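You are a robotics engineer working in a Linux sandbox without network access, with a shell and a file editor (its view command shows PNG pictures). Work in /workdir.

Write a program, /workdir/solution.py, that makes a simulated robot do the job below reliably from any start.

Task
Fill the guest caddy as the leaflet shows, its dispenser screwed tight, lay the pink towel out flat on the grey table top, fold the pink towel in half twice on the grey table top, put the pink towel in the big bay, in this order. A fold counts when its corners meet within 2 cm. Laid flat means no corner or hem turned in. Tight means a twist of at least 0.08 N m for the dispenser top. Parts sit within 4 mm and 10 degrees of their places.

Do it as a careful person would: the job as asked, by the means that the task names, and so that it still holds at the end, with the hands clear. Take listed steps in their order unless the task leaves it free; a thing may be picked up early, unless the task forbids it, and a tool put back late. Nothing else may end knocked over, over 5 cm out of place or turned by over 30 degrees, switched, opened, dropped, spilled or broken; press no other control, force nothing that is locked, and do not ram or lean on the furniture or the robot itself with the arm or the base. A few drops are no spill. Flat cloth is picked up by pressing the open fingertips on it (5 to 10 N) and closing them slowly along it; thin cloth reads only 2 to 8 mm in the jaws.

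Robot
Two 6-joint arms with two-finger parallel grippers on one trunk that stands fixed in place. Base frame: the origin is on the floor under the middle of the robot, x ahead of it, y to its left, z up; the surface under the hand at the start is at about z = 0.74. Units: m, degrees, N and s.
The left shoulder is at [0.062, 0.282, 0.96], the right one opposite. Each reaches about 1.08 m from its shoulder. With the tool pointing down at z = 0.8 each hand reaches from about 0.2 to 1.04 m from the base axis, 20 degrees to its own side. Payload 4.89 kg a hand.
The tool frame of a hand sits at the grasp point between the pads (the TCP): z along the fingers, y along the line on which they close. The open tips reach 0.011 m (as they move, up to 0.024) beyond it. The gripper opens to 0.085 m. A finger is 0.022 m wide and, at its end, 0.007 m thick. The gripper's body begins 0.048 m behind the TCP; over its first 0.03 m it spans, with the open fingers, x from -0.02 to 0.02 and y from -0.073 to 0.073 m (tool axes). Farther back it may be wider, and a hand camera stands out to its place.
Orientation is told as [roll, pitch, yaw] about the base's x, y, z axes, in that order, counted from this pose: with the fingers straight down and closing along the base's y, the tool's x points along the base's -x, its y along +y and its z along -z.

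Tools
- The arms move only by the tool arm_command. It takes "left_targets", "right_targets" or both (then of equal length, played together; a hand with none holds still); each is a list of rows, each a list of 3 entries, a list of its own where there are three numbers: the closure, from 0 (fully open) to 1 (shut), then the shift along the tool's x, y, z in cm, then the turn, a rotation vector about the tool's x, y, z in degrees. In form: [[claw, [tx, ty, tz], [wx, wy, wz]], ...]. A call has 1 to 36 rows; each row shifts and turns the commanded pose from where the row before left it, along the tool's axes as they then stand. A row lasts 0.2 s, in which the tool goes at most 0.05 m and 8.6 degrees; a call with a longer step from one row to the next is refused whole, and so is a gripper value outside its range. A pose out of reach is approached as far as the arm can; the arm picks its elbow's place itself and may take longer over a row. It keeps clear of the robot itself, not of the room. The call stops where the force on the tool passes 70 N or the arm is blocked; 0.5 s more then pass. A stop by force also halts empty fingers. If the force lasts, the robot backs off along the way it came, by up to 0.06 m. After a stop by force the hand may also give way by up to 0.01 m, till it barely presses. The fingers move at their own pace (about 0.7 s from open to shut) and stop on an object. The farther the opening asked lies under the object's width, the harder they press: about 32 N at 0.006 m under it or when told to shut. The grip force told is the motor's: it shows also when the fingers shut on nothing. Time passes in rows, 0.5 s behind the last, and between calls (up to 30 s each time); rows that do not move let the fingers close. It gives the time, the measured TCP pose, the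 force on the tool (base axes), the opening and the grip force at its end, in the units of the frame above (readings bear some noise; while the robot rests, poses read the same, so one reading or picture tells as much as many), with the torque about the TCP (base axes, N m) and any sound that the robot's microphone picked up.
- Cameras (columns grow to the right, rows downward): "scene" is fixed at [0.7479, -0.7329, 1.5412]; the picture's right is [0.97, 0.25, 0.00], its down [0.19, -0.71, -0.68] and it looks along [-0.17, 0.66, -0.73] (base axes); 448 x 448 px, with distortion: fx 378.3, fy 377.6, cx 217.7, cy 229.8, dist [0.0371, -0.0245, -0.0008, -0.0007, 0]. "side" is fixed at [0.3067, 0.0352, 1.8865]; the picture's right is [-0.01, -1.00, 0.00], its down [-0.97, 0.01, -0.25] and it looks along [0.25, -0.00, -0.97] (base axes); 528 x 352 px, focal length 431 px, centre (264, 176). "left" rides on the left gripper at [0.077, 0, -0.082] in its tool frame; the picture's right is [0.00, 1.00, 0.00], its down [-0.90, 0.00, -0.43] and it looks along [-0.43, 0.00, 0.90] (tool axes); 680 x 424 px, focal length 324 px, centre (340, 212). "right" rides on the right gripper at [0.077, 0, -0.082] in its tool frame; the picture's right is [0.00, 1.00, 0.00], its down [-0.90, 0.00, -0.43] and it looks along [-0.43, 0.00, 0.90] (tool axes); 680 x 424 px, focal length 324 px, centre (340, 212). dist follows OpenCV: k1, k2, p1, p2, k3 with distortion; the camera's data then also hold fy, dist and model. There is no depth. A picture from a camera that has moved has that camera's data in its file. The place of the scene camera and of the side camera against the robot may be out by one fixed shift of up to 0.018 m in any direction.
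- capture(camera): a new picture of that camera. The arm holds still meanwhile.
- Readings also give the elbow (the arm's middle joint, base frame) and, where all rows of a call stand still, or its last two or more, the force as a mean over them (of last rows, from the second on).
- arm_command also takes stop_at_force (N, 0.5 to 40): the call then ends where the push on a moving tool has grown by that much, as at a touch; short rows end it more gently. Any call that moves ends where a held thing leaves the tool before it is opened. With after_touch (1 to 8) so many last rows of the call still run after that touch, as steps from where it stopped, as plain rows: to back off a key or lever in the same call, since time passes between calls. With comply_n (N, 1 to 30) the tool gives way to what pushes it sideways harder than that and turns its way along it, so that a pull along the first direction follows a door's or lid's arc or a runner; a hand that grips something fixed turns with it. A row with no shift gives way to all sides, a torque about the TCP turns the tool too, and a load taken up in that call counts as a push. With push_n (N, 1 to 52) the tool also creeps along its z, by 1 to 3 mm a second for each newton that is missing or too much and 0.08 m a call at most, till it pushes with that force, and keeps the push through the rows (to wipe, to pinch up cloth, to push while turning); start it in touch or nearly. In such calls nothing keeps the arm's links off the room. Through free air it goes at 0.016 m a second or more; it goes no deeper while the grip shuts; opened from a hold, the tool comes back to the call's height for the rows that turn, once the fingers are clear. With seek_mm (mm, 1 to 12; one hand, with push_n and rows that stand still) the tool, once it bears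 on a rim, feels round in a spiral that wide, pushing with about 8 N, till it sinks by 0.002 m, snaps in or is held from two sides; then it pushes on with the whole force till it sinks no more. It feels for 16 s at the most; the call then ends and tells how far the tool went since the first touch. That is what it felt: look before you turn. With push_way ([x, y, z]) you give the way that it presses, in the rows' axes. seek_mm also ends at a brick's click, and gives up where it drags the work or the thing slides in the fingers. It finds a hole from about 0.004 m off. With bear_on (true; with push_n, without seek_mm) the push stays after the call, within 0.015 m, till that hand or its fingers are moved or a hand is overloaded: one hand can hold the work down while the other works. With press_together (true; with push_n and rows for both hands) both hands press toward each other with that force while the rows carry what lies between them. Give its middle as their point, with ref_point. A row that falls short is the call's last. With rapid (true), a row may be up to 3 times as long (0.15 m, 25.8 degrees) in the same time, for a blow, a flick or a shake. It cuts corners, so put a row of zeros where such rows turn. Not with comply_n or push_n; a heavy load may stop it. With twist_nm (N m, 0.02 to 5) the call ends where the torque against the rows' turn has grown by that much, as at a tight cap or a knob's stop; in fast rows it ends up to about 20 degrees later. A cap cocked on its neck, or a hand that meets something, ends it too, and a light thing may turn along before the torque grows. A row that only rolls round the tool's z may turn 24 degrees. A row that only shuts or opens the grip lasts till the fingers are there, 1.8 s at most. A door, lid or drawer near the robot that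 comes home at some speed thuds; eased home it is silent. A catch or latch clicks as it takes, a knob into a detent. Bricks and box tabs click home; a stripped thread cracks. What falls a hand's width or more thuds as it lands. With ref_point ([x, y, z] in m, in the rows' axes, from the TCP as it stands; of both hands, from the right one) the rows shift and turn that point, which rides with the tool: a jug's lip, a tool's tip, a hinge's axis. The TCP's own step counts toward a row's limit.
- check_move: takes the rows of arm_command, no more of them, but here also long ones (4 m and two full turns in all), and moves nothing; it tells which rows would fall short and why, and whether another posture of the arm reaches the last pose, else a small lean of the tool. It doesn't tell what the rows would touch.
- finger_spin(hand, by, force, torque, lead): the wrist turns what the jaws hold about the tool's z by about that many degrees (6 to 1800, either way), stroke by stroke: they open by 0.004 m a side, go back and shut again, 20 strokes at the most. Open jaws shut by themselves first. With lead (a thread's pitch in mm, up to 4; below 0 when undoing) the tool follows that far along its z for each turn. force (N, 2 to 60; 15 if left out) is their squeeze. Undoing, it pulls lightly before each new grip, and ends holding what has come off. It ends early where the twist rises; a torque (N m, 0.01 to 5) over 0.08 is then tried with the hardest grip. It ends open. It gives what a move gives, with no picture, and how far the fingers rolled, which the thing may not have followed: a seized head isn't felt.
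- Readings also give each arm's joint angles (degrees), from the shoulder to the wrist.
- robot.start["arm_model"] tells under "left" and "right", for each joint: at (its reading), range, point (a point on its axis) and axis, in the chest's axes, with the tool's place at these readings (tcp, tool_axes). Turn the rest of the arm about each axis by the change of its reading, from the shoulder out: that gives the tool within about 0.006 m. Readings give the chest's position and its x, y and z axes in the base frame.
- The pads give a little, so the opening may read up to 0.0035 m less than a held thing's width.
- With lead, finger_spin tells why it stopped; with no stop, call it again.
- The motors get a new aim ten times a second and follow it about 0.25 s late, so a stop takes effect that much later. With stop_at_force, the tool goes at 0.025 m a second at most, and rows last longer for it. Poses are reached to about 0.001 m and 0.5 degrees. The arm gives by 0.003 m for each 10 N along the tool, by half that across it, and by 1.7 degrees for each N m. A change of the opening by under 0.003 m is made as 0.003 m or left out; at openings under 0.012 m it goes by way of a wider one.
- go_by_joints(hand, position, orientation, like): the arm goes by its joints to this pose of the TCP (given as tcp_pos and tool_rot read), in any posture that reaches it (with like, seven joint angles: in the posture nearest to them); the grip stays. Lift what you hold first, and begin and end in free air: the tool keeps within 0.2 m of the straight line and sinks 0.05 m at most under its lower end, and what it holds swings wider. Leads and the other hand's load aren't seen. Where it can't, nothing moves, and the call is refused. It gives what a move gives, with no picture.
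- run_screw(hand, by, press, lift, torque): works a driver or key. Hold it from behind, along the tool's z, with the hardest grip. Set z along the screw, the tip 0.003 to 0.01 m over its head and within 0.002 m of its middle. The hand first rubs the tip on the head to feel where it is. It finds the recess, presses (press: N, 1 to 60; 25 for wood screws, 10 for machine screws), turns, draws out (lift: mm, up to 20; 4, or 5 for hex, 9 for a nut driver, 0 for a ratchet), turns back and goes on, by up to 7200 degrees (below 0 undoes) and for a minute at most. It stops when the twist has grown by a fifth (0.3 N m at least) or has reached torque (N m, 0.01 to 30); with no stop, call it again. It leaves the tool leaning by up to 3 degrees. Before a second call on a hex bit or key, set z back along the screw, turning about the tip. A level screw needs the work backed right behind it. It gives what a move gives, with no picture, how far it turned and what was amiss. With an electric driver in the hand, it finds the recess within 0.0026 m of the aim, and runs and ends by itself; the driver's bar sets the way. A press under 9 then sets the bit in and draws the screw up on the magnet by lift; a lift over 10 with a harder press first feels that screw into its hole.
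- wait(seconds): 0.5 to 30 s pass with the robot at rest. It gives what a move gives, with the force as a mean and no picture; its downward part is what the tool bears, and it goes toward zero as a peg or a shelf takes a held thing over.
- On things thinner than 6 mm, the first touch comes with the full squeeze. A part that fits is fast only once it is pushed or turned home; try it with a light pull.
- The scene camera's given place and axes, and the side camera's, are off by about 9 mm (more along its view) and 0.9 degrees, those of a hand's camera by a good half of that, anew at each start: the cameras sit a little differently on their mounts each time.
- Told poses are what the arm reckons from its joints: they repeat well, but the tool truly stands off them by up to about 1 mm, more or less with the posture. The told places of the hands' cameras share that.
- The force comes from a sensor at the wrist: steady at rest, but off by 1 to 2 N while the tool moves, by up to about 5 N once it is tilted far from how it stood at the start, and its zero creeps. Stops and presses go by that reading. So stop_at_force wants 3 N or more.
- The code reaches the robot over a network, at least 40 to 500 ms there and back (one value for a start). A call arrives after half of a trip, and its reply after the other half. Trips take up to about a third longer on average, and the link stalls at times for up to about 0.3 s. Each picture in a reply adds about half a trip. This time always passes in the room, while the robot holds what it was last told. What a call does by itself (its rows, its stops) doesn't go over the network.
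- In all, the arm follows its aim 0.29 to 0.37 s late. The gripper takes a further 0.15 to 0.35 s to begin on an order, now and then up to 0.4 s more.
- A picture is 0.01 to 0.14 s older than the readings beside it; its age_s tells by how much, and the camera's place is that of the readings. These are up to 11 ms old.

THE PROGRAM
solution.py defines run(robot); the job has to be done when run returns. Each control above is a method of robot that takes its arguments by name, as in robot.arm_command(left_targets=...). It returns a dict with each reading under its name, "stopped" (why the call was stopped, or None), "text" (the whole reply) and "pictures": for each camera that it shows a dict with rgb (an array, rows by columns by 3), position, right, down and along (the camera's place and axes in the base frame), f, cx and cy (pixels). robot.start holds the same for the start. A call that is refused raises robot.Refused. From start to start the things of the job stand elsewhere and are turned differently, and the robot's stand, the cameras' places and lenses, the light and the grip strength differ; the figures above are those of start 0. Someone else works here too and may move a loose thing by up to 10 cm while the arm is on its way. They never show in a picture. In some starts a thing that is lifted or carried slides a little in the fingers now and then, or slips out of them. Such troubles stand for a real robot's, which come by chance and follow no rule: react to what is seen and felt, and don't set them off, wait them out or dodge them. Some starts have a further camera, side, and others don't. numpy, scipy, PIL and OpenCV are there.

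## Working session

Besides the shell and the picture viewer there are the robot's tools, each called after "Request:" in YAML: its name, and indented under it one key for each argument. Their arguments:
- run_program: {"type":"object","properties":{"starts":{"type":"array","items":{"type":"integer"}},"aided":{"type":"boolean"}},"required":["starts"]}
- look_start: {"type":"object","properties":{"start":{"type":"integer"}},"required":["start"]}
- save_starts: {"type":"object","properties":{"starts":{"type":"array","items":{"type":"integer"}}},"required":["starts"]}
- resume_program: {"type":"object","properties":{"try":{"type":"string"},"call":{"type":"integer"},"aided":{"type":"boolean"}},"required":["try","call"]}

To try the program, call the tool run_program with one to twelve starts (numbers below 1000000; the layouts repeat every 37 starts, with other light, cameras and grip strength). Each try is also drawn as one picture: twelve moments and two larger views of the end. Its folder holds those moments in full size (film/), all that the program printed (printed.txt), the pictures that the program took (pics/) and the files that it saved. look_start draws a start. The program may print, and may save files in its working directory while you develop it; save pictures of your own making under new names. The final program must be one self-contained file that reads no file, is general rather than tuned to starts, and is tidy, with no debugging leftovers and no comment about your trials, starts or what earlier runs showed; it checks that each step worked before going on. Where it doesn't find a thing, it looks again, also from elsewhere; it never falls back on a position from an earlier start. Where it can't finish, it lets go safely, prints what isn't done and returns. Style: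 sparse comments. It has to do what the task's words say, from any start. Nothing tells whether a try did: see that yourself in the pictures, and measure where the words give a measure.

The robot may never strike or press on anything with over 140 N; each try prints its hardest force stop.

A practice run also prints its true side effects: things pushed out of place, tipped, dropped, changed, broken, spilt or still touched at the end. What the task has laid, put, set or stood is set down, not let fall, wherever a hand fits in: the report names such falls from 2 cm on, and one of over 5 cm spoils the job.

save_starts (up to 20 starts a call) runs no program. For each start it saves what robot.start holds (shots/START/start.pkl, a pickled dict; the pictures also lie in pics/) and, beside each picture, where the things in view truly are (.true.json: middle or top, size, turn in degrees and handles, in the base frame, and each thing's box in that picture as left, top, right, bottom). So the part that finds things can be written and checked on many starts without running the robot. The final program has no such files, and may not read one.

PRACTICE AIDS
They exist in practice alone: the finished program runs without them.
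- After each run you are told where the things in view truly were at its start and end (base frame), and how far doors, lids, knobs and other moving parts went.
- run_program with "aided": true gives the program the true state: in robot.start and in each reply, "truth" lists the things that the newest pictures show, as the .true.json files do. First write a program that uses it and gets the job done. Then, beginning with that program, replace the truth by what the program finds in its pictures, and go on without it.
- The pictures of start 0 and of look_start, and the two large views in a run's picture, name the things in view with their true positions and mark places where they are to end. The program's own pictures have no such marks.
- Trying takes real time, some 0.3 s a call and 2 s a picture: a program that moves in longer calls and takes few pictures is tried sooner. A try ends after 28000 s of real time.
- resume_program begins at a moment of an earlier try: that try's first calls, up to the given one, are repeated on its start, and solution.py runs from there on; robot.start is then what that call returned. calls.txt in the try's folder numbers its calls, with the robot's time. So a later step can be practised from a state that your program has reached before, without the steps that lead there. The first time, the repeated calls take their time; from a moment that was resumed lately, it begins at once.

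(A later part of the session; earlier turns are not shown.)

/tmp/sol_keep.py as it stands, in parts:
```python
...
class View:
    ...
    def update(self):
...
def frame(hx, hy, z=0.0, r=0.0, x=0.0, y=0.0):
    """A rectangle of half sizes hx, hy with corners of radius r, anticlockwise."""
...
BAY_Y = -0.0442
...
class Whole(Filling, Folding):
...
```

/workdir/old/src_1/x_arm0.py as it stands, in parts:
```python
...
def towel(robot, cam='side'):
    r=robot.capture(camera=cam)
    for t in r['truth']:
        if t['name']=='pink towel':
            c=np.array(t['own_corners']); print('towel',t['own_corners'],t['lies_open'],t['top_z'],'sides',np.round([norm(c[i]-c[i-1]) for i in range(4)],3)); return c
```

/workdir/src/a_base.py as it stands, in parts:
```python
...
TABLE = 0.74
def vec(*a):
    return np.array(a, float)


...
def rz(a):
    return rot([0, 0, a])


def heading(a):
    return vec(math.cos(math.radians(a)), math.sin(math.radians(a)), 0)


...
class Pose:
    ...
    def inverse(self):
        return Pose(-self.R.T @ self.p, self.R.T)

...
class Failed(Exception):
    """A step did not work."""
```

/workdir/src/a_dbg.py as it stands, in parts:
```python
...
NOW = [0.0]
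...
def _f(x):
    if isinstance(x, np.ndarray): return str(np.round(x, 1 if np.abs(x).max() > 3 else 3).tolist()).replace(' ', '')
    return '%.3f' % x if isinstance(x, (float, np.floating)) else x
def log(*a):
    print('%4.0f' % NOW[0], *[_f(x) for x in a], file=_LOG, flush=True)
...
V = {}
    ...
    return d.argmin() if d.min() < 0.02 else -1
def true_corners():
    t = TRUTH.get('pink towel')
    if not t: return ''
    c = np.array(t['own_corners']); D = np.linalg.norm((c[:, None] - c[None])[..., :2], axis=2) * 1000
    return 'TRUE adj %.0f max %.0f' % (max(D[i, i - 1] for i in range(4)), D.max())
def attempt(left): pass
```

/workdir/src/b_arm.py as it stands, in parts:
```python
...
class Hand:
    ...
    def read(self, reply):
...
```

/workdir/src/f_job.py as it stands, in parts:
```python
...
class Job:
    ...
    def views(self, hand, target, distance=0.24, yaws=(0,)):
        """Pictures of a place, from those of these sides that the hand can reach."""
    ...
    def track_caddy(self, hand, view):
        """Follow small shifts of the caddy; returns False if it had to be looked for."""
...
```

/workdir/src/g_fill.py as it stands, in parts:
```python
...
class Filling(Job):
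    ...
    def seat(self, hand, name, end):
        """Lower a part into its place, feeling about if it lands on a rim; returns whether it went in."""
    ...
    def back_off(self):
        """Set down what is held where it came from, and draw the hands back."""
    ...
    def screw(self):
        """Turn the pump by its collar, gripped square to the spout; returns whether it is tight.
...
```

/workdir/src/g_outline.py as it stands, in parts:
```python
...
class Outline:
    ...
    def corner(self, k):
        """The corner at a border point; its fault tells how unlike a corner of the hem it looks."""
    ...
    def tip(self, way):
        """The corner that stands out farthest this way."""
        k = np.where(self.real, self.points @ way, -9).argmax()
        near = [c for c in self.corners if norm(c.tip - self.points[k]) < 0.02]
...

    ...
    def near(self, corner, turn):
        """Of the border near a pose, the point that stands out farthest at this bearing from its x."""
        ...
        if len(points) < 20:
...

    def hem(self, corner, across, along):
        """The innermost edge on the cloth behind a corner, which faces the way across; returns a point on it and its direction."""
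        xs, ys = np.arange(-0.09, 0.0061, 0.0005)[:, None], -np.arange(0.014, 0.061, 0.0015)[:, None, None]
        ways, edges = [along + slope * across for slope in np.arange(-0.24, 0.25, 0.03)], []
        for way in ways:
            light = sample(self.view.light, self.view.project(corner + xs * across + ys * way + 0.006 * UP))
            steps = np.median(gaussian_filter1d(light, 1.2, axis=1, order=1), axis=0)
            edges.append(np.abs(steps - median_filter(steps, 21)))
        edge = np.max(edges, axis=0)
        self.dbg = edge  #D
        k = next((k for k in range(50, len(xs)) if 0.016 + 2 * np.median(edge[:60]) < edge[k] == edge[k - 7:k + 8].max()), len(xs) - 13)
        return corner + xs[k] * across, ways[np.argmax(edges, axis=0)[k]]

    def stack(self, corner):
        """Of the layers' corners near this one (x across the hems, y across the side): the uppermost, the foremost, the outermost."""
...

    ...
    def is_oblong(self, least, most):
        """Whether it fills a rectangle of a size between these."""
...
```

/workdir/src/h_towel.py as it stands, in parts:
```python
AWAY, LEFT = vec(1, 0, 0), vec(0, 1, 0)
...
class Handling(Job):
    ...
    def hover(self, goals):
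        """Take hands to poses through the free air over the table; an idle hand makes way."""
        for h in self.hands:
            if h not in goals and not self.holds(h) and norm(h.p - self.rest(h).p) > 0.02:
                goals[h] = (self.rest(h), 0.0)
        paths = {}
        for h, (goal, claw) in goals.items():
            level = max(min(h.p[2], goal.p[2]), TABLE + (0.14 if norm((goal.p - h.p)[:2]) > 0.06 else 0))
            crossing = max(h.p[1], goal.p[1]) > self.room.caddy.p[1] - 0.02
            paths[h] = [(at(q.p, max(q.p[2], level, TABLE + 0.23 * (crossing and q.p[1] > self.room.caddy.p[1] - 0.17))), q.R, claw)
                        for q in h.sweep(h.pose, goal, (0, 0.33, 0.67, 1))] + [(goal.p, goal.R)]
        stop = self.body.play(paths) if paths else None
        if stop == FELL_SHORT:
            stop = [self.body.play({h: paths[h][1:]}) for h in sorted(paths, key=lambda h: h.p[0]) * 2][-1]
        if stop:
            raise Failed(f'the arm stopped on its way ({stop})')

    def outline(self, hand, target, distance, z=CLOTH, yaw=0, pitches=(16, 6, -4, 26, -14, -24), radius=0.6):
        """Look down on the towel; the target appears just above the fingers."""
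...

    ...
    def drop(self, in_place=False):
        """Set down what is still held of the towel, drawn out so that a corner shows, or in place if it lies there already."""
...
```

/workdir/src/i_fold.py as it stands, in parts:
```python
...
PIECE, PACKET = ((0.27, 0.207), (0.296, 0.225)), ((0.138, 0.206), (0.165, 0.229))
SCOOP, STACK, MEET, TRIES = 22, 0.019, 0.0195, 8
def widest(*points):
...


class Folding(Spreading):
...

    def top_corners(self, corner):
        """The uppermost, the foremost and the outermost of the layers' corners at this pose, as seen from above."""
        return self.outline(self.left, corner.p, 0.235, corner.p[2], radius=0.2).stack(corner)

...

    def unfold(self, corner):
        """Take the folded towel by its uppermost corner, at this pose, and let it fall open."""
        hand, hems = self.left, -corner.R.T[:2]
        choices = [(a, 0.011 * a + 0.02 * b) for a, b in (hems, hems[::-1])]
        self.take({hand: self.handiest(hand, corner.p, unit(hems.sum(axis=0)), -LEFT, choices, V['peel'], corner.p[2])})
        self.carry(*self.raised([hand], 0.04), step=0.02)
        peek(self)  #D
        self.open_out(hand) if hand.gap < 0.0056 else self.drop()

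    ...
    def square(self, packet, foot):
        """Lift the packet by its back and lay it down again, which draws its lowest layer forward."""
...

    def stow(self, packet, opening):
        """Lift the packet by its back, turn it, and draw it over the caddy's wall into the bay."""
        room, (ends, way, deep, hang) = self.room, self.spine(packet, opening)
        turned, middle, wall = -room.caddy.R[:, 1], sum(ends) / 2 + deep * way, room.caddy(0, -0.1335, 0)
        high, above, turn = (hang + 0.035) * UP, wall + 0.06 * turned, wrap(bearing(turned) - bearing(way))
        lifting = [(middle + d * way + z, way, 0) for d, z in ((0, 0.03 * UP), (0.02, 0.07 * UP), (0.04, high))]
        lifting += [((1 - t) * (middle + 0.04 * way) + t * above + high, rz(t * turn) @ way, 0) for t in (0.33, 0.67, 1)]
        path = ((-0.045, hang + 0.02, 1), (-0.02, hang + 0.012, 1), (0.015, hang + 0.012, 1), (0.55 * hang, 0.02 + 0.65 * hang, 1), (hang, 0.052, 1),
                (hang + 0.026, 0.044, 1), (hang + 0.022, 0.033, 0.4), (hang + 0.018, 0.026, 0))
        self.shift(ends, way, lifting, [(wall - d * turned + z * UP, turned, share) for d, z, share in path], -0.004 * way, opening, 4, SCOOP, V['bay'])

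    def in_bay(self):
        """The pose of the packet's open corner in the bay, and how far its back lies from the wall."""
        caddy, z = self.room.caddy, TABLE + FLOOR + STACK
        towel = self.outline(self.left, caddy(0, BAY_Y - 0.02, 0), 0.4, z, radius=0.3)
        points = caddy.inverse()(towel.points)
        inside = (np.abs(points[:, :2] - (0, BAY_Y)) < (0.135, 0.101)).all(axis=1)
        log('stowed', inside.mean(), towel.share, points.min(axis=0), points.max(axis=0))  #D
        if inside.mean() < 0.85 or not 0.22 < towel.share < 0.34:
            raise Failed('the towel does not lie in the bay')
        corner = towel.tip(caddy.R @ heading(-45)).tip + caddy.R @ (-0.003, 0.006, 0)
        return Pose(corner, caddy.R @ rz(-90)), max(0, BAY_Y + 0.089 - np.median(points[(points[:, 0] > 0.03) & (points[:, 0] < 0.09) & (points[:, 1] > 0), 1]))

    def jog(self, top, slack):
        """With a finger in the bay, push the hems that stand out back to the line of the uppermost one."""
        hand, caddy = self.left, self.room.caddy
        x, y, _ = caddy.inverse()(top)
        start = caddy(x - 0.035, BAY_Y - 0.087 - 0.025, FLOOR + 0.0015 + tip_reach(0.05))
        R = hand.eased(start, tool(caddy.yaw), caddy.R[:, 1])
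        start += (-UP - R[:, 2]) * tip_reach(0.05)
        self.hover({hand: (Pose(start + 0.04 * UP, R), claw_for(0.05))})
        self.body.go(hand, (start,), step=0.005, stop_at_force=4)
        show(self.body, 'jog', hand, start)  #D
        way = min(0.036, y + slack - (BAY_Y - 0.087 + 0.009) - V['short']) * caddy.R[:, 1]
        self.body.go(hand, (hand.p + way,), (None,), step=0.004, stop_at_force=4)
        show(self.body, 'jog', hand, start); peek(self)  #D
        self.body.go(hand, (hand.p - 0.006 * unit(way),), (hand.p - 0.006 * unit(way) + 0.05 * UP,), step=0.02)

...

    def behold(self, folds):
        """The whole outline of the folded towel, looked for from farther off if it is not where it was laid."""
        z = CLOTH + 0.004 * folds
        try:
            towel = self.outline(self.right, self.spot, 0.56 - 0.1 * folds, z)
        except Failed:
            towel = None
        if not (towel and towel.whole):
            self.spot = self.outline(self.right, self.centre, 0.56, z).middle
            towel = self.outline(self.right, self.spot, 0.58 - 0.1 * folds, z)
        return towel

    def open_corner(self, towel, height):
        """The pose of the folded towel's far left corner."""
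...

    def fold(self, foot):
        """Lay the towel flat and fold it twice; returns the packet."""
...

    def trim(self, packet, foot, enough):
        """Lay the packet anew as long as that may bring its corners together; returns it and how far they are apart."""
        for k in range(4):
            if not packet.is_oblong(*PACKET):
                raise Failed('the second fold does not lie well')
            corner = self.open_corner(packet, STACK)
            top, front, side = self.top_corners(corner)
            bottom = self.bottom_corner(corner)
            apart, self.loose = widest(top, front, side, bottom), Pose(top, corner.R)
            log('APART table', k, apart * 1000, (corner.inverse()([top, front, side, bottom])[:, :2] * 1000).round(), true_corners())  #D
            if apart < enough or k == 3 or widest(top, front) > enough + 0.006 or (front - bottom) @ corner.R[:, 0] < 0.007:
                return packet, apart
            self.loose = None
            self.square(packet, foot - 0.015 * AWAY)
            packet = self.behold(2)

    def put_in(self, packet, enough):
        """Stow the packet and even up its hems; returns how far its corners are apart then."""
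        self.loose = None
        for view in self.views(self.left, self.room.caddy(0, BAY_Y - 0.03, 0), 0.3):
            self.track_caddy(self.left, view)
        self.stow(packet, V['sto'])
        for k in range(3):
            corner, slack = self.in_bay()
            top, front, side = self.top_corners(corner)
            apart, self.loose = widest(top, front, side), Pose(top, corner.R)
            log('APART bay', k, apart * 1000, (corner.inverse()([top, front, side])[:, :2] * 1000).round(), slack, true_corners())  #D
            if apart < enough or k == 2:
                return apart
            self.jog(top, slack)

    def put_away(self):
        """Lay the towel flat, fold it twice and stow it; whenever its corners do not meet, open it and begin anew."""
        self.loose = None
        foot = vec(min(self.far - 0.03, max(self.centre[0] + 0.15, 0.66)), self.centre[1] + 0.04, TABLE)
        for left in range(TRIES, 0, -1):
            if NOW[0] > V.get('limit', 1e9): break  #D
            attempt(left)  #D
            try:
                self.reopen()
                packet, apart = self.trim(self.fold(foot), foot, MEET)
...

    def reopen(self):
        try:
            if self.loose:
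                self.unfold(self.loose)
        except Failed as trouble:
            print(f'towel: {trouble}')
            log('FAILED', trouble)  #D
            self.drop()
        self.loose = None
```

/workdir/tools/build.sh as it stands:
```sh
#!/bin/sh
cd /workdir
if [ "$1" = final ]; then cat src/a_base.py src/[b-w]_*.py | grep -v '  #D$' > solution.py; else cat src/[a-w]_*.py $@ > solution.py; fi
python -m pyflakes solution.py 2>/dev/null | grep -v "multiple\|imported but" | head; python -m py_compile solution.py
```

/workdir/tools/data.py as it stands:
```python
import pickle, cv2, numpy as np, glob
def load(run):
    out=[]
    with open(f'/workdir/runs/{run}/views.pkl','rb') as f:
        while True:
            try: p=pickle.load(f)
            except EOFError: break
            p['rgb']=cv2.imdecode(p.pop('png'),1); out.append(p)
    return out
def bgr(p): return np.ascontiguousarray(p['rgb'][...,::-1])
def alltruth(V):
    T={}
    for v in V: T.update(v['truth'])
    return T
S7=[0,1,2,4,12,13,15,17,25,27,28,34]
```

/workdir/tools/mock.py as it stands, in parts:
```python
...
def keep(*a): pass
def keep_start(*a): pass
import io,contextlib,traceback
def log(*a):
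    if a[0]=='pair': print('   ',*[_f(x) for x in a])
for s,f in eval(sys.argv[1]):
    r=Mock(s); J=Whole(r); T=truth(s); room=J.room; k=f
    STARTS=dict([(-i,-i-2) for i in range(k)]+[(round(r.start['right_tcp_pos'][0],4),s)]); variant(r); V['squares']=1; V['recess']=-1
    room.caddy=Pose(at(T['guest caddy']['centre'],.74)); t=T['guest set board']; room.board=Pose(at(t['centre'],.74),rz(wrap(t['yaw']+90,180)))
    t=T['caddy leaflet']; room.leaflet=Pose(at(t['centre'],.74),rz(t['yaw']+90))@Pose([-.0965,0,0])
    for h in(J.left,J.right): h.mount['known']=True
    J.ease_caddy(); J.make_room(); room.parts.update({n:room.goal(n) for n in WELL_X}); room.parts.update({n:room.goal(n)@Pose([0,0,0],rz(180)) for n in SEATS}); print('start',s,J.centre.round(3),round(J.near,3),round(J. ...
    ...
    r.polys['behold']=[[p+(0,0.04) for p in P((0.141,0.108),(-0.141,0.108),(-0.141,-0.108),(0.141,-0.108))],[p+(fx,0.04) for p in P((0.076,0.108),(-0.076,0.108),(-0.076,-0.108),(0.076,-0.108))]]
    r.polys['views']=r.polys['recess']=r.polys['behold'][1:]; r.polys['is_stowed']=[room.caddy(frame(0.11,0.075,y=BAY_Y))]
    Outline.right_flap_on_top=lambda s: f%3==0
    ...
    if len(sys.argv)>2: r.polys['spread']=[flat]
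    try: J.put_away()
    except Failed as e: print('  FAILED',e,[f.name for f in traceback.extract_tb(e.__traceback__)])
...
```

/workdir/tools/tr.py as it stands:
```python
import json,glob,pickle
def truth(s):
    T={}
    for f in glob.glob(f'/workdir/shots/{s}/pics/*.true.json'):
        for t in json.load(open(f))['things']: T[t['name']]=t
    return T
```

View /workdir/v/a.png

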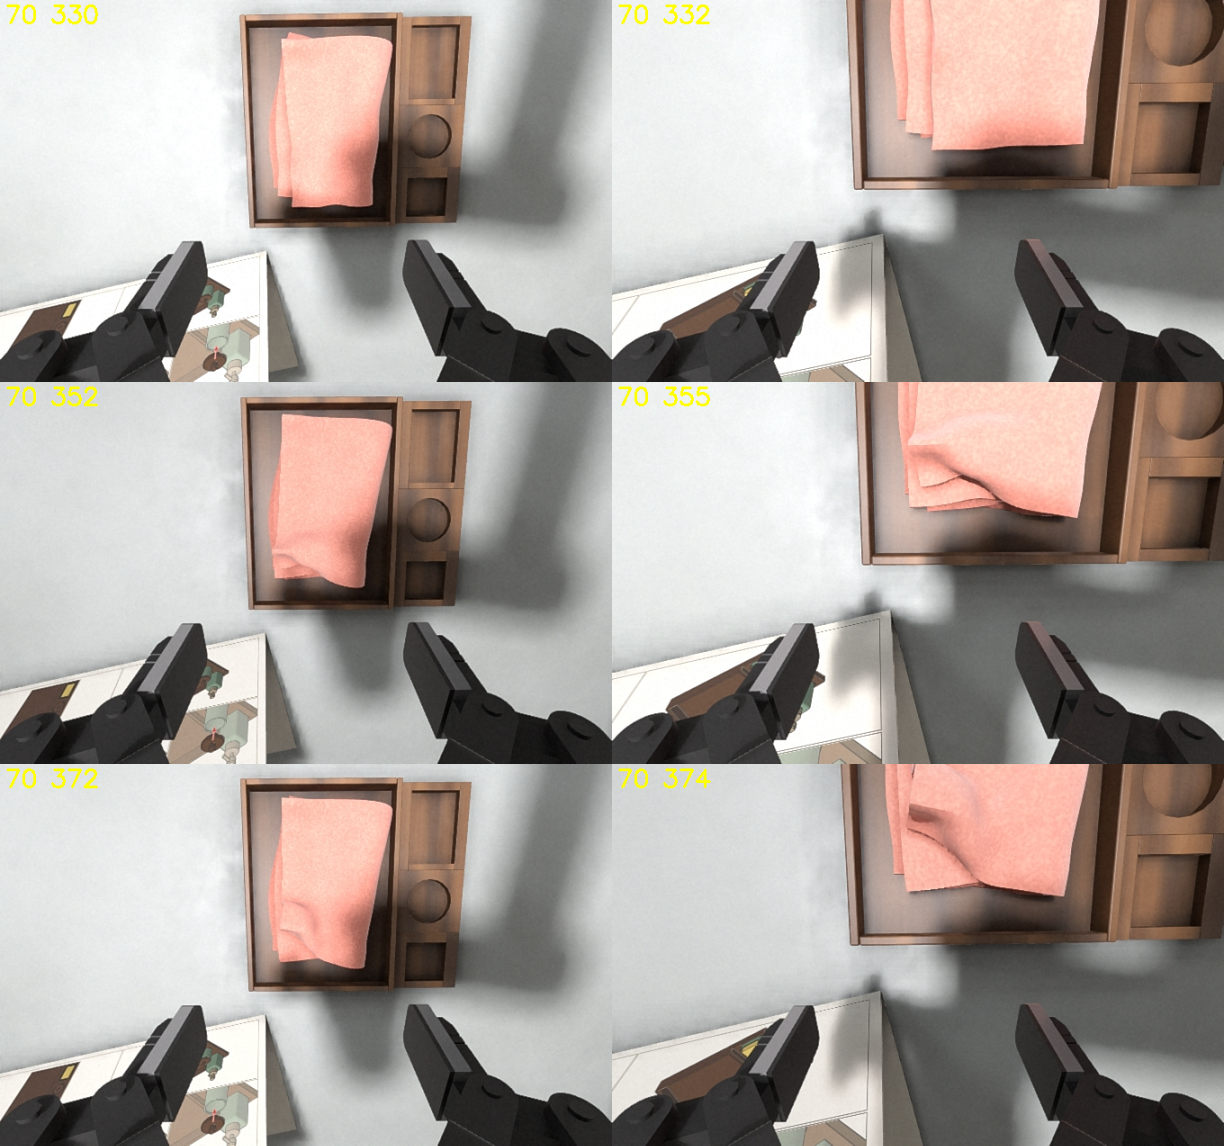

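```bash
cd /workdir; cp -r src old/src_16; python - <<'E'
s=open('src/i_fold.py').read()
def cut(s,a,b):
    i=s.index(a); j=s.index(b); return s[:i]+s[j:]
s=cut(s,"    def jog(self","    def behold(self")
s=cut(s,"    def top_corners(self","    def unfold(self")
s=s.replace("    def unfold(self",'''    def measure(self, corner, pitches):
        """The layers' corners near this pose: the uppermost, the foremost, the outermost and, seen from the side, the lowest."""
        seen = self.outline(self.left, corner.p, 0.235, corner.p[2], radius=0.2).stack(corner)
        self.loose = Pose(seen[0], corner.R)
        side = self.outline(self.left, corner.p, 0.27, corner.p[2] - STACK + 0.003, corner.yaw - 90, pitches, 0.2)
        seen += (side.near(corner, 75) + corner.R @ (0.002, -0.0015, 0),)
        log('APART', 'bay' if corner.p[2] > 0.762 else 'table', widest(*seen) * 1000, (corner.inverse()(np.array(seen))[:, :2] * 1000).round(), true_corners(corner))  #D
        return seen

    def unfold(self''')
s=s.replace("wall = -room.caddy.R[:, 1], sum(ends) / 2 + deep * way, room.caddy(0, -0.1335, 0)","wall = -room.caddy.R[:, 1], sum(ends) / 2 + deep * way, room.caddy(-0.004, -0.1335, 0)")
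s=s.replace('"""The pose of the packet\'s open corner in the bay, and how far its back lies from the wall."""','"""The pose of the packet\'s open corner in the bay."""')
i=s.index("        corner = towel.tip(caddy.R @ heading(-45))"); j=s.index("    def behold")
s=s[:i]+"        return Pose(towel.tip(caddy.R @ heading(-45)).tip + caddy.R @ (-0.003, 0.006, 0), caddy.R @ rz(-90))\n\n"+s[j:]
i=s.index("    def trim(self")
s=s[:i]+'''    def trim(self, packet, foot, enough):
        """Lay the packet anew as long as that may bring its corners together; returns it and how far they are apart."""
        for k in range(4):
            self.loose = corner = self.open_corner(packet, STACK)
            if not packet.is_oblong(*PACKET):
                raise Failed('the second fold does not lie well')
            top, front, side, bottom = self.measure(corner, (-33, -22, -10))
            apart = widest(top, front, side, bottom)
            if apart < enough or k == 3 or widest(top, front) > enough + 0.006 or (front - bottom) @ corner.R[:, 0] < 0.007:
                return packet, apart
            self.loose = None
            self.square(packet, foot - 0.015 * AWAY)
            packet = self.behold(2)

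    def put_in(self, packet):
        """Stow the packet; returns how far its corners are apart then."""
        self.loose = None
        for view in self.views(self.left, self.room.caddy(0, BAY_Y - 0.03, 0), 0.3):
            self.track_caddy(self.left, view)
        self.stow(packet, V['sto'])
        return widest(*self.measure(self.in_bay(), (-8, 0, 8)))

    def put_away(self):
        """Lay the towel flat, fold it twice and stow it; whenever its corners do not meet, open it and begin anew."""
        foot = vec(min(self.far - 0.03, max(self.centre[0] + 0.15, 0.66)), self.centre[1] + 0.04, TABLE)
        self.loose = None
        for left in range(TRIES, 0, -1):
            if NOW[0] > V.get('limit', 1e9): break  #D
            attempt(left)  #D
            try:
                self.reopen()
                packet, apart = self.trim(self.fold(foot), foot, MEET)
                if apart < MEET + V.get('lax', 0) or left == 1:
                    apart = max(apart, self.put_in(packet))
                    if apart < MEET + V.get('never', 0):
                        return
                raise Failed(f'its corners lie {apart * 1000:.0f} mm apart')
            except Failed as trouble:
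                print(f'towel: {trouble}')
                log('FAILED', trouble)  #D
                self.drop()
        raise Failed('the towel is not folded well and in the bay')

'''+s[s.index("    def reopen(self"):]
open('src/i_fold.py','w').write(s)
s=open('src/a_dbg.py').read()
s=s.replace("def true_corners():","def true_corners(corner):")
s=s.replace("return 'TRUE adj %.0f max %.0f' % (max(D[i, i - 1] for i in range(4)), D.max())","return 'TRUE adj %.0f max %.0f %s' % (max(D[i, i - 1] for i in range(4)), D.max(), _f((corner.inverse()(c[np.argsort(c[:, 2])])[:, :2] * 1000).round()))")
open('src/a_dbg.py','w').write(s)
s=open('src/h_towel.py').read()
s=s.replace("crossing = max","passing = max").replace("(crossing and","(passing and")
open('src/h_towel.py','w').write(s)
s=open('src/g_outline.py').read()
s=s.replace("if 0.016 + 2 * np.median(edge[:60]) < edge[k]","if 0.016 + 2 * min(np.median(edge[:60]), 0.008) < edge[k]")
open('src/g_outline.py','w').write(s)
E
cat > src/x_all.py <<'E'

def variant(robot):
    V.update(seed=int(robot.start['right_tcp_pos'][0] * 1e4), limit=1150, top=5, peel=0.036, sq=-25, bay=-40, never=-1, lax=0.005,
             f1=dict(open=0.047, bias=0.001, drag=0.04, low=0.004, aside=(0.018, -0.018), recline=60),
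             f2=dict(open=0.05, bias=0.003, drag=0.05, low=0.012, aside=(0.022, -0.031), recline=45))
    return 9
def attempt(left):
    r = np.random.default_rng(V['seed'] * 10 + left)
    V['f2'].update(open=r.choice([0.052, 0.06]), bias=r.choice([0.0015, 0.003]))
    V.update(sqo=r.choice([0.065, 0.072]), sto=r.choice([0.065, 0.072]))
    log('ATTEMPT', left, V['f2']['open'], V['f2']['bias'] * 1000, V['sqo'], V['sto'])
import traceback
def _install(self, name, real=Whole.install):
    try:
        if NOW[0] < 700: real(self, name)
    except Exception:
        log('CRASH', traceback.format_exc()); self.back_off()
Whole.install = _install
E
cat src/g_fill.py; for d in runs/028_start*; do echo $d $(grep -c FAILED $d/log.txt) $(grep -c CRASH $d/log.txt); done
```

```text
COLLAR, PAST_SPOUT, THREAD = 0.0318, 0.076, 713


class Filling(Job):
    """Fitting the parts. The right hand brings each one to the caddy's bay, the left one takes it on from there."""

    def find_parts(self, views):
        for name in ('lid', 'soap', 'jar', 'holder', 'bottle', 'pump'):
            self.search(name, views, self.room.board.p, 0.34)

    def install(self, name):
        self.tried, self.staged, self.turned, doubts = [], False, 0, 0
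        for _ in range(12):
            try:
                if doubts > 1:
                    doubts = 0
                    self.find_caddy(self.left)
                hand, views = self.sight(name)
                if not self.is_seated(name):
                    self.advance(hand, name, views)
                elif name != 'pump' or self.screw():
                    pose = self.room.parts[name]
                    self.room.parts[name] = Pose(at(pose.p, self.room.goal(name).p[2]), rz(pose.yaw))
                    return
            except Failed as trouble:
                print(f'{name}: {trouble}')
                log('FAILED', name, trouble)  #D
                doubts += 1
                self.back_off()
        raise Failed(f'the {name} could not be fitted')

    def is_seated(self, name):
        pose, goal, slack = self.room.parts[name], self.room.goal(name), 2 if name == 'pump' else 1
        turn = abs(wrap(pose.yaw - goal.yaw, SAME_AFTER[name])) if SAME_AFTER[name] >= 90 else 0
        if norm(pose.p - goal.p) < 0.03: log('seated?', name, (pose.p - goal.p) * 1000, pose.tilt, turn, TRUTH.get(NAMES[name]))  #D
        return (norm((pose.p - goal.p)[:2]) < 0.0035 * slack and pose.tilt < 6 * slack and turn < 8
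                and -0.0045 < pose.p[2] - goal.p[2] < (0.003 if name == 'lid' else 0.0045 * slack))

    def hand_for(self, name):
        return self.left if self.room.parts[name].p[1] > self.room.caddy.p[1] - 0.14 else self.right

    def sight(self, name):
        """Look at a part from close by, and farther afield if it is not there; returns the hand for it and its pictures."""
        room, staged = self.room, self.staged
        self.staged = False
        if staged and name != 'pump':
            return self.left, []
        for k in range(3):
            if name in room.parts:
                hand, spot = self.hand_for(name), room.parts[name](0, 0, MIDDLE[name])
                views = self.views(hand, spot, 0.23, (35, -35) if name == 'pump' and hand is self.right else (0,))
                if views and hand is self.left and not self.track_caddy(hand, views[0]):
                    continue
                loose = (0.003, 0.003, 0.002, 3, 3, 6) if norm(room.parts[name].p - room.goal(name).p) < 0.012 else (0.005, 0.005, 0.003, 4, 4, 6)
                if views and self.refit(name, views, loose):
                    return hand, views
                views += self.views(hand, at(spot, TABLE), 0.38, (40, -40))
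                if self.search(name, views, spot, 0.2):
                    if hand is self.hand_for(name):
                        return hand, best_views(views, room.parts[name].p, 2)
                    continue
            for hand, middle in ((self.right, room.board(0.05, 0.05, 0)), (self.left, room.caddy(0.05, -0.05, 0))):
                views = [v for yaw in (70, 0, -70) for v in self.views(hand, middle + (0.1 + 0.03 * k) * heading(yaw + 20 * k), 0.4, (yaw,))]
                if views and self.search(name, views, middle, 0.45):
                    break
        raise Failed('it is not to be seen')

    def advance(self, hand, name, views):
        """Bring a part one carry nearer to its place."""
        room, pose = self.room, self.room.parts[name]
        stage, home = room.caddy(0, BAY_Y - 0.015, FLOOR), room.goal(name)
        turns, goals = [rz(a) for a in range(0, 360, SAME_AFTER[name])], []
        if hand is self.left and (name == 'pump' or pose.tilt < 30):
            goals += [(Pose(home.p, home.R @ R), 0) for R in turns]
        elif name != 'pump':
            goals += [(Pose(stage, room.caddy.R @ R), 0) for R in turns]
        if pose.tilt > 30 and (hand is self.right or not room.in_bay(name)):
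            for spin in (12, 168) if name == 'pump' else range(0, 360, 90):
                R = room.caddy.R @ rot([-103 if name == 'pump' else -90, 0, 0]) @ rz(spin)
                p = room.caddy(np.clip(0.47 - room.caddy.p[0], -0.03, 0.05), BAY_Y, FLOOR) - R[:, 2] * (0 if name == 'pump' else MIDDLE[name])
                goals.append((Pose(at(p, stage[2] - (SHAPES[name].points @ R[2]).min()), R), 3))
        grasp = self.pick(hand, name, goals, views)
        final = norm(grasp.goal.p - home.p) < 0.02
        self.put(hand, name, grasp, final)
        self.staged = not final

    def pick(self, hand, name, goals, views):
        room, shape = self.room, SHAPES[name]
        for _ in range(3):
            grasp = plan_grasp(room, hand, self.rest(self.other(hand)).p, name, goals, self.tried)
            if not grasp:
                raise Failed('no way to take it')
            start = room.parts[name] @ grasp.hold
            log('plan', name, hand.side, grasp.cost, 'w', grasp.width, grasp.opening, 'yaw', round(yaw_of(start.R)), 'lean', round(angle(start.R[:, 2], -UP)), 'goal tilt', round(grasp.goal.tilt))  #D
            back = tip_reach(grasp.opening) - grasp.hold.inverse()(shape.points)[:, 2].min() + 0.025
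            self.tried.append(grasp)
            self.move(hand, start + -min(back, 0.09) * start.R[:, 2], claw_for(grasp.opening))
            self.tried.pop()
            views = views[-2:] + [self.look(hand)]
            if not self.refit(name, views, share=0.55 if name == 'pump' else 0.7):
                raise Failed('it is no longer there')
            if norm((room.parts[name] @ grasp.hold).p - start.p) < 0.006:
                break
        start = room.parts[name] @ grasp.hold
        z = start.R[:, 2]
        self.body.go(hand, (start.p - z * ((start.p - hand.p) @ z - 0.005), start.R), (start.p,), step=0.005, stop_at_force=6)
        show(self.body, 'down', hand, start.p)  #D
        if (start.p - hand.p) @ z > 0.005:
            self.tried.append(grasp)
            raise Failed('the fingers did not get down to it')
        self.body.go(hand, (None, None, 1.0))
        show(self.body, 'shut', hand)  #D
        if abs(hand.gap - grasp.width) > 0.005:
            self.tried.append(grasp)
            self.body.go(hand, (None, None, claw_for(grasp.opening)))
            raise Failed('the grip missed')
        grip = hand.pose.inverse() @ room.parts[name]
        hand.held = (name, grip + (0, (grasp.hold.inverse().p - grip.p)[1], 0))
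        self.origin, self.width = hand.pose, grasp.width
        return grasp

    def feel_grip(self, hand):
        name, grip = hand.held
        if hand.gap < min(0.004, self.width / 2):
            pose, hand.held = hand.pose @ grip, None
            self.room.parts[name] = Pose(at(pose.p, min(pose.p[2], TABLE + 0.02)), pose.R)
            raise Failed('it slipped from the fingers')
        if abs(hand.gap - self.width) > 0.007:
            raise Failed('it has shifted in the fingers')

    def bring(self, hand, pose):
        """Carry what is held to a pose, feeling whether it stays in the jaws."""
        self.feel_grip(hand)
        try:
            self.move(hand, pose)
        except Failed:
            self.feel_grip(hand)
            self.move(hand, pose)
        self.feel_grip(hand)

    def lower(self, hand, end, aside=0):
        """Go down toward a pose, at first aside of it, till what is held touches; returns how far above it the hand is then."""
        top = hand.p[2] - end.p[2]
        heights = np.r_[np.arange(top, 0.008, -0.0048), np.arange(min(top, 0.006), -0.005, -0.002)]
        self.body.go(hand, *[(end.p + h * UP + aside * ramp(h, 0.015, 0.05), end.R) for h in heights], stop_at_force=4)
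        show(self.body, 'lower', hand, end.p)  #D
        return hand.p[2] - end.p[2]

    def seat(self, hand, name, end):
        """Lower a part into its place, feeling about if it lands on a rim; returns whether it went in."""
        high, across = self.lower(hand, end), unit(at(hand.R[:, 1], 0))
        if name == 'pump':
            for turn in (90, -90, 0, 180):
                if high > 0.05:
                    self.body.go(hand, (hand.p + 0.006 * UP,))
                    high = self.lower(hand, end, 0.005 * rz(turn) @ across)
            if 0.0035 < high < 0.012:
                self.body.go(hand, (None,), push_n=8, seek_mm=3, push_way=(hand.R.T @ -UP).tolist())
                show(self.body, 'seek', hand, end.p)  #D
            return hand.p[2] - end.p[2] < 0.01
        home = 0.0025 if name == 'lid' else 0.004
        for offset in np.vstack([ring(0.0012, n=5), ring(0.0024, n=7)]):
            if home < high < 0.024:
                self.body.go(hand, (hand.p + 0.003 * UP,))
                high = self.lower(hand, end + offset)
        return high <= home

    def let_go(self, hand):
        name, grip = hand.held
        self.room.parts[name], hand.held = hand.pose @ grip, None
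        self.body.go(hand, (None, None, claw_for(max(hand.gap + 0.01, 0.02))), (None,), (hand.p - 0.05 * hand.R[:, 2],), step=0.025)

    def put(self, hand, name, grasp, final):
        room = self.room
        place = (room.goal(name) if final else room.caddy).inverse() @ grasp.goal
        depth = {'pump': 0.068, 'lid': 0.008, 'soap': 0.02}.get(name, 0.01) if final else 0.003

        def end():
            return (room.goal(name) if final else room.caddy) @ place @ hand.held[1].inverse()

        self.body.go(hand, (hand.p + 0.025 * UP,), step=0.02)
        show(self.body, 'lifted', hand)  #D
        for k in range(3):
            self.bring(hand, end() + (depth + 0.025) * UP)
            view = self.look(hand)
            room.parts[name] = fit_held(name, hand.pose @ hand.held[1], view)
            q = room.parts[name]; log('in hand', name, support(SHAPES[name], q, [view]), (hand.pose.inverse()(q(0, 0, MIDDLE[name])) - hand.held[1](0, 0, MIDDLE[name])) * 1000, rotvec(hand.R.T @ q.R @ hand.held[1].R.T).round(1), err(name, q))  #D
            hand.held = (name, hand.pose.inverse() @ room.parts[name])
            if not self.track_caddy(hand, view):
                continue
            if not final or name not in SEATS or self.refit(SEATS[name][0], [view], (0.002, 0.002, 0.0003, 0.3, 0.3, 2), 0.5) or name != 'pump' or k:
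                break
            self.find_caddy(hand)
        else:
            raise Failed('the caddy does not stay in its place')
        if not final:
            self.lower(hand, end())
        elif not self.seat(hand, name, end()):
            self.tried.append(grasp)
            raise Failed('it does not go into its place')
        self.let_go(hand)
        if final and name == 'pump':
            room.parts[name] = Pose(room.goal(name).p, rz(room.parts[name].yaw))

    def back_off(self):
        """Set down what is held where it came from, and draw the hands back."""
        for hand in self.hands:
            if hand.held:
                try:
                    self.body.go(hand, (hand.p + (0.075 if hand.held[0] == 'pump' else 0.03) * UP,), step=0.02)
                    self.move(hand, self.origin + 0.04 * UP)
                    self.lower(hand, self.origin)
                except Failed:
                    self.lower(hand, Pose(at(hand.p, TABLE + 0.03), hand.R))
                self.let_go(hand)
            if hand.p[2] < 0.9:
                self.body.go(hand, (hand.p - 0.05 * hand.R[:, 2],), (at(hand.p - 0.05 * hand.R[:, 2], 0.95),))

    def screw(self):
        """Turn the pump by its collar, gripped square to the spout; returns whether it is tight.

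        The thread takes hold wherever it starts, so the loose pump is first turned back till it points the way it is to end.
        """
        hand, room = self.left, self.room
        grip = at(room.parts['bottle'].p, TABLE + FLOOR + 0.088 + tip_reach(COLLAR))
        spout, wrist, tight = room.parts['pump'].yaw, None, False
        back = 0 if self.turned else (room.caddy.yaw + 180 + THREAD - spout + 3) % 360 - 3
        for _ in range(12):
            way = 1 if back > 3 else -1
            stroke = 140 + (way * (hand.swing(grip) - spout) + 20) % 180
            first = hand.swing(grip) + way * (160 - stroke)
            if wrist is None:
                self.move(hand, Pose(grip + 0.05 * UP, tool(first)), claw_for(PAST_SPOUT))
                if self.body.go(hand, (grip,), step=0.005, stop_at_force=6):
                    raise Failed('the fingers met something on the way down')
            elif abs(wrist - first) > 90:
                self.body.go(hand, (None, None, claw_for(PAST_SPOUT)))
                self.body.roll(hand, wrist - first, 23)
            self.body.go(hand, (grip,), (None, None, 1.0))
            show(self.body, 'regrip', hand, grip)  #D
            if abs(hand.gap - COLLAR) > 0.004:
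                break
            before = hand.q[5]
            rate = 10 if way > 0 or self.turned + stroke < 480 else max(5, stroke / 36)
            stop = self.body.roll(hand, -min(stroke, back) if way > 0 else stroke, rate, push_n=4, twist_nm=0.13)
            done = abs(hand.q[5] - before)
            spout, wrist, back = spout + way * done, first + way * done, back - done
            self.turned += done * (way < 0)
            show(self.body, 'twist', hand, grip); log('   ', self.turned, back, spout, hand.torque, hand.q[5])  #D
            if stop: peek(self); log('   ', TRUTH.get(NAMES['pump']), TRUTH.get(NAMES['bottle']), TRUTH.get(NAMES['caddy']))  #D
            if stop and way > 0:
                back = 0
            elif stop:
                tight = self.turned > 400
                if not tight:
                    self.body.roll(hand, -min(90, done + 1), 10)
                    spout, self.turned = spout + min(90, done + 1), self.turned + 150
                break
        room.parts['pump'] = Pose(room.parts['pump'].p, rz(spout))
        self.body.go(hand, (None, None, claw_for(0.06)), (None,), (hand.p + 0.06 * UP,), step=0.03)
        if tight:
            self.sight('pump')
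        return tight and self.is_seated('pump')
runs/028_start0 0 0
runs/028_start12 7 0
runs/028_start14 0 0
runs/028_start15 0 0
runs/028_start16 1 0
runs/028_start17 4 0
runs/028_start21 0 0
runs/028_start27 23 2
runs/028_start3 23 2
runs/028_start33 4 0
runs/028_start5 1 0
runs/028_start9 2 0
```

```bash
cd /workdir; python - <<'E'
s=open('tools/mock.py').read()
s=s.replace("STARTS=dict([(-i,-i-2) for i in range(k)]+[(round(r.start['right_tcp_pos'][0],4),s)]); variant(r); V['squares']=1; V['recess']=-1","variant(r); V['lax']=1; TRIES=2")
s=s.replace("r.polys['views']=r.polys['recess']=r.polys['behold'][1:]; r.polys['is_stowed']=[room.caddy(frame(0.11,0.075,y=BAY_Y))]",
"r.polys['behold']*=1; r.polys['views']=r.polys['trim']=r.polys['behold'][1:]; r.polys['put_in']=[room.caddy(frame(0.11,0.075,y=BAY_Y))]")
s=s.replace("    if a[0]=='pair': print","    if a[0] in('pair','APART','FAILED','release','ATTEMPT'): print")
s=s.replace("    for h in(J.left,J.right): h.mount['known']=True","    for h in(J.left,J.right): h.mount['known']=True; h.table_y=room.caddy.p[1]-0.28")
s=s.replace("    try: J.put_away()","""    if os.environ.get('ASM'):
        J.turned=0; J.sight=lambda n:None; print(J.screw()); print(J.seat(J.left,'pump',J.left.pose+(0,0,-0.06))); print(J.seat(J.left,'lid',J.left.pose+(0,0,-0.02))); continue
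    try: J.put_away()""")
open('tools/mock.py','w').write(s)
E
tools/build.sh src/x_all.py; cat tools/dev.py | head -12; python tools/mock.py "[(0,1),(17,0),(27,2)]" 2>&1 | cut -c1-220 | tail -90; ASM=1 python tools/mock.py "[(0,1)]" 2>&1 | tail
```

```text
import sys; sys.path.insert(0,'/workdir/tools')
from data import *; from mont import montage; import time
import glob as _g, os; os.chdir('/workdir')
for _file in sorted(_g.glob("/workdir/src/[a-w]_*.py")): exec(compile(open(_file).read(),_file,"exec"))
def mkviews(V,mounts=None):
    mounts=mounts or {s:{'fix':Pose([0,0,0]),'known':False} for s in('left','right')}
    out=[]
    for p in V:
        if 'tool' not in p: continue
        v=View(p,mounts[p['cam']],Pose(p['tool'][0],p['tool'][1]),p['tool'][2]); v.raw=p; v.tag=p['tag']; v.cam=p['cam']; out.append(v)
    return out,mounts
def draw(v,items,s=2,centre=None,r=90,matches=False):
start 0 [ 0.542 -0.16   0.74 ] 0.315 0.769 [-0.395  0.075]
    ATTEMPT 2 0.052 3.000 0.065 0.065
    pair 0.379 0.059 False -0/-0/t0/r60 -0/12/t0/r60
    pair 0.449 0.042 False -90/-0/t0/r45 90/0/t0/r45
    APART table 2.125 [[8.0,4.0],[6.0,2.0],[6.0,3.0],[7.0,3.0]] 
Traceback (most recent call last):
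  File "/workdir/tools/mock.py", line 70, in <module>
    try: J.put_away()
         ~~~~~~~~~~^^
  File "/workdir/src/i_fold.py", line 220, in put_away
    apart = max(apart, self.put_in(packet))
                       ~~~~~~~~~~~^^^^^^^^
  File "/workdir/src/i_fold.py", line 205, in put_in
    self.track_caddy(self.left, view)
    ~~~~~~~~~~~~~~~~^^^^^^^^^^^^^^^^^
  File "/workdir/src/f_job.py", line 180, in track_caddy
    log('caddy', (pose.p - room.caddy.p)[:2] * 1000, pose.yaw, score, edges and len(edges[0]), err('caddy', pose))  #D
                                                                                               ~~~^^^^^^^^^^^^^^^
  File "/workdir/src/a_dbg.py", line 28, in err
    t = TRUTH.get(NAMES[name])
                  ~~~~~^^^^^^
KeyError: 'caddy'
start 0 [ 0.542 -0.16   0.74 ] 0.315 0.769 [-0.395  0.075]
  call 11 [('left', 'bottle', -0.004), ('left', 'pump', -0.008)] 2
False
True
True
```

```bash
cd /workdir; sed -i 's/^def keep_start(\*a): pass/def keep_start(*a): pass\nJob.track_caddy=lambda *a: True/' tools/mock.py; python tools/mock.py "[(0,1),(17,0),(27,2)]" 2>&1 | cut -c1-220 | tail -90
```

```text
start 0 [ 0.542 -0.16   0.74 ] 0.315 0.769 [-0.395  0.075]
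    ATTEMPT 2 0.052 3.000 0.065 0.065
    pair 0.379 0.059 False -0/-0/t0/r60 -0/12/t0/r60
    pair 0.449 0.042 False -90/-0/t0/r45 90/0/t0/r45
    APART table 2.125 [[8.0,4.0],[6.0,2.0],[6.0,3.0],[7.0,3.0]] 
    pair 1.349 0.051 True 90/-12/t22/r-40 90/12/t22/r-40
    APART bay 3.457 [[8.0,7.0],[7.0,6.0],[7.0,6.0],[10.0,8.0]] 
towel: its corners lie 3 mm apart
    FAILED its corners lie 3 mm apart
    ATTEMPT 1 0.052 1.500 0.072 0.065
    pair 0.379 0.059 False -0/-0/t0/r60 -0/12/t0/r60
towel: the first fold does not lie well
    FAILED the first fold does not lie well
  FAILED the towel is not folded well and in the bay ['<module>', 'put_away']
  time 332.1000000000002 calls 99 9
Traceback (most recent call last):
  File "/workdir/tools/mock.py", line 55, in <module>
    t=T['caddy leaflet']; room.leaflet=Pose(at(t['centre'],.74),rz(t['yaw']+90))@Pose([-.0965,0,0])
      ~^^^^^^^^^^^^^^^^^
KeyError: 'caddy leaflet'
```

```bash
cd /workdir; python tools/mock.py "[(27,2),(33,1),(9,0),(16,0),(4,1)]" 2>&1 | grep -v "pair\|ATTEMPT\|towel:" | cut -c1-220 | tail -60; for s in 0 1 2 3 4 5 6 7 8 9 10 11 12 13 14 15 16 17 18 19 20 21 22 23 24 25 26 27 28 29 30 31 32 33 34 35 36; do python - <<E
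import sys; sys.path.insert(0,'tools')
from tr import truth
T=truth($s); print($s, [round(x,2) for x in T['guest caddy']['centre'][:2]], 'b',T['square dispenser bottle']['tilt'], end=' | ')
E
done
```

```text
start 27 [ 0.531 -0.163  0.74 ] 0.315 0.746 [-0.398  0.072]
    APART table 2.125 [[8.0,4.0],[6.0,2.0],[6.0,3.0],[7.0,3.0]] 
    APART bay 3.457 [[8.0,7.0],[7.0,6.0],[7.0,6.0],[10.0,8.0]] 
    FAILED its corners lie 3 mm apart
    FAILED the first fold does not lie well
  FAILED the towel is not folded well and in the bay ['<module>', 'put_away']
  time 331.10000000000014 calls 99 9
start 33 [ 0.586 -0.111  0.74 ] 0.415 0.766 [-0.346  0.124]
    APART table 2.125 [[8.0,4.0],[6.0,2.0],[6.0,3.0],[7.0,3.0]] 
    APART bay 3.457 [[8.0,7.0],[7.0,6.0],[7.0,6.0],[10.0,7.0]] 
    FAILED its corners lie 3 mm apart
    FAILED the first fold does not lie well
  FAILED the towel is not folded well and in the bay ['<module>', 'put_away']
  time 330.90000000000015 calls 99 9
start 9 [ 0.373 -0.16   0.74 ] 0.215 0.553 [-0.395  0.075]
  call 29 [('left', 'walls', 0.002)] 1
  call 30 [('left', 'walls', 0.002)] 1
    release right -0.300
    APART table 2.125 [[8.0,4.0],[6.0,2.0],[6.0,3.0],[7.0,3.0]] 
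    APART bay 3.457 [[8.0,7.0],[7.0,6.0],[7.0,6.0],[10.0,8.0]] 
    FAILED its corners lie 3 mm apart
    FAILED the first fold does not lie well
  FAILED the towel is not folded well and in the bay ['<module>', 'put_away']
  time 351.70000000000016 calls 107 9
start 16 [ 0.46 -0.16  0.74] 0.265 0.64 [-0.395  0.075]
  call 29 [('left', 'walls', 0.002)] 1
  call 30 [('left', 'walls', 0.002)] 1
  call 40 [('right', 'reach', (0.26, -0.31, 1.05), 0), ('right', 'reach', (0.26, -0.32, 1.05), 0), ('right', 'reach', (0.26, -0.33, 1.05), 0)] 4
    APART table 2.125 [[8.0,4.0],[6.0,2.0],[6.0,3.0],[7.0,3.0]] 
    APART bay 3.457 [[8.0,7.0],[7.0,6.0],[7.0,6.0],[10.0,8.0]] 
    FAILED its corners lie 3 mm apart
    FAILED the first fold does not lie well
  FAILED the towel is not folded well and in the bay ['<module>', 'put_away']
  time 352.1000000000002 calls 107 9
Traceback (most recent call last):
  File "/workdir/tools/mock.py", line 54, in <module>
    room.caddy=Pose(at(T['guest caddy']['centre'],.74)); t=T['guest set board']; room.board=Pose(at(t['centre'],.74),rz(wrap(t['yaw']+90,180)))
                                                           ~^^^^^^^^^^^^^^^^^^^
KeyError: 'guest set board'
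0 [0.49, 0.18] b 0 | 1 [0.49, 0.18] b 90 | 2 [0.55, 0.23] b 0 | 3 [0.45, 0.28] b 4 | 4 [0.45, 0.23] b 10 | 5 [0.55, 0.23] b 0 | 6 [0.49, 0.28] b 0 | 7 [0.45, 0.28] b 0 | 8 [0.49, 0.18] b 0 | 9 [0.4, 0.18] b 0 | 10 [0.49, 0.18] b 0 | 11 [0.49, 0.18] b 0 | 12 [0.4, 0.23] b 0 | 13 [0.45, 0.23] b 13 | 14 [0.4, 0.18] b 0 | 15 [0.59, 0.23] b 90 | 16 [0.45, 0.18] b 0 | 17 [0.49, 0.18] b 90 | 18 [0.49, 0.28] b 0 | 19 [0.55, 0.23] b 0 | 20 [0.49, 0.18] b 0 | 21 [0.49, 0.18] b 0 | 22 [0.49, 0.18] b 0 | 23 [0.45, 0.23] b 0 | 24 [0.45, 0.23] b 0 | 25 [0.45, 0.23] b 0 | 26 [0.45, 0.18] b 0 | 27 [0.49, 0.18] b 86 | 28 [0.4, 0.18] b 7 | 29 [0.49, 0.18] b 0 | 30 [0.55, 0.23] b 0 | 31 [0.45, 0.23] b 4 | 32 [0.49, 0.18] b 0 | 33 [0.59, 0.23] b 0 | 34 [0.4, 0.18] b 12 | 36 [0.49, 0.18] b 0 | Traceback (most recent call last):
  File "<stdin>", line 3, in <module>
KeyError: 'guest caddy'
```

```bash
cd /workdir; tools/build.sh src/x_all.py; cp -r src old/src_17
```

```text
(no output)
```

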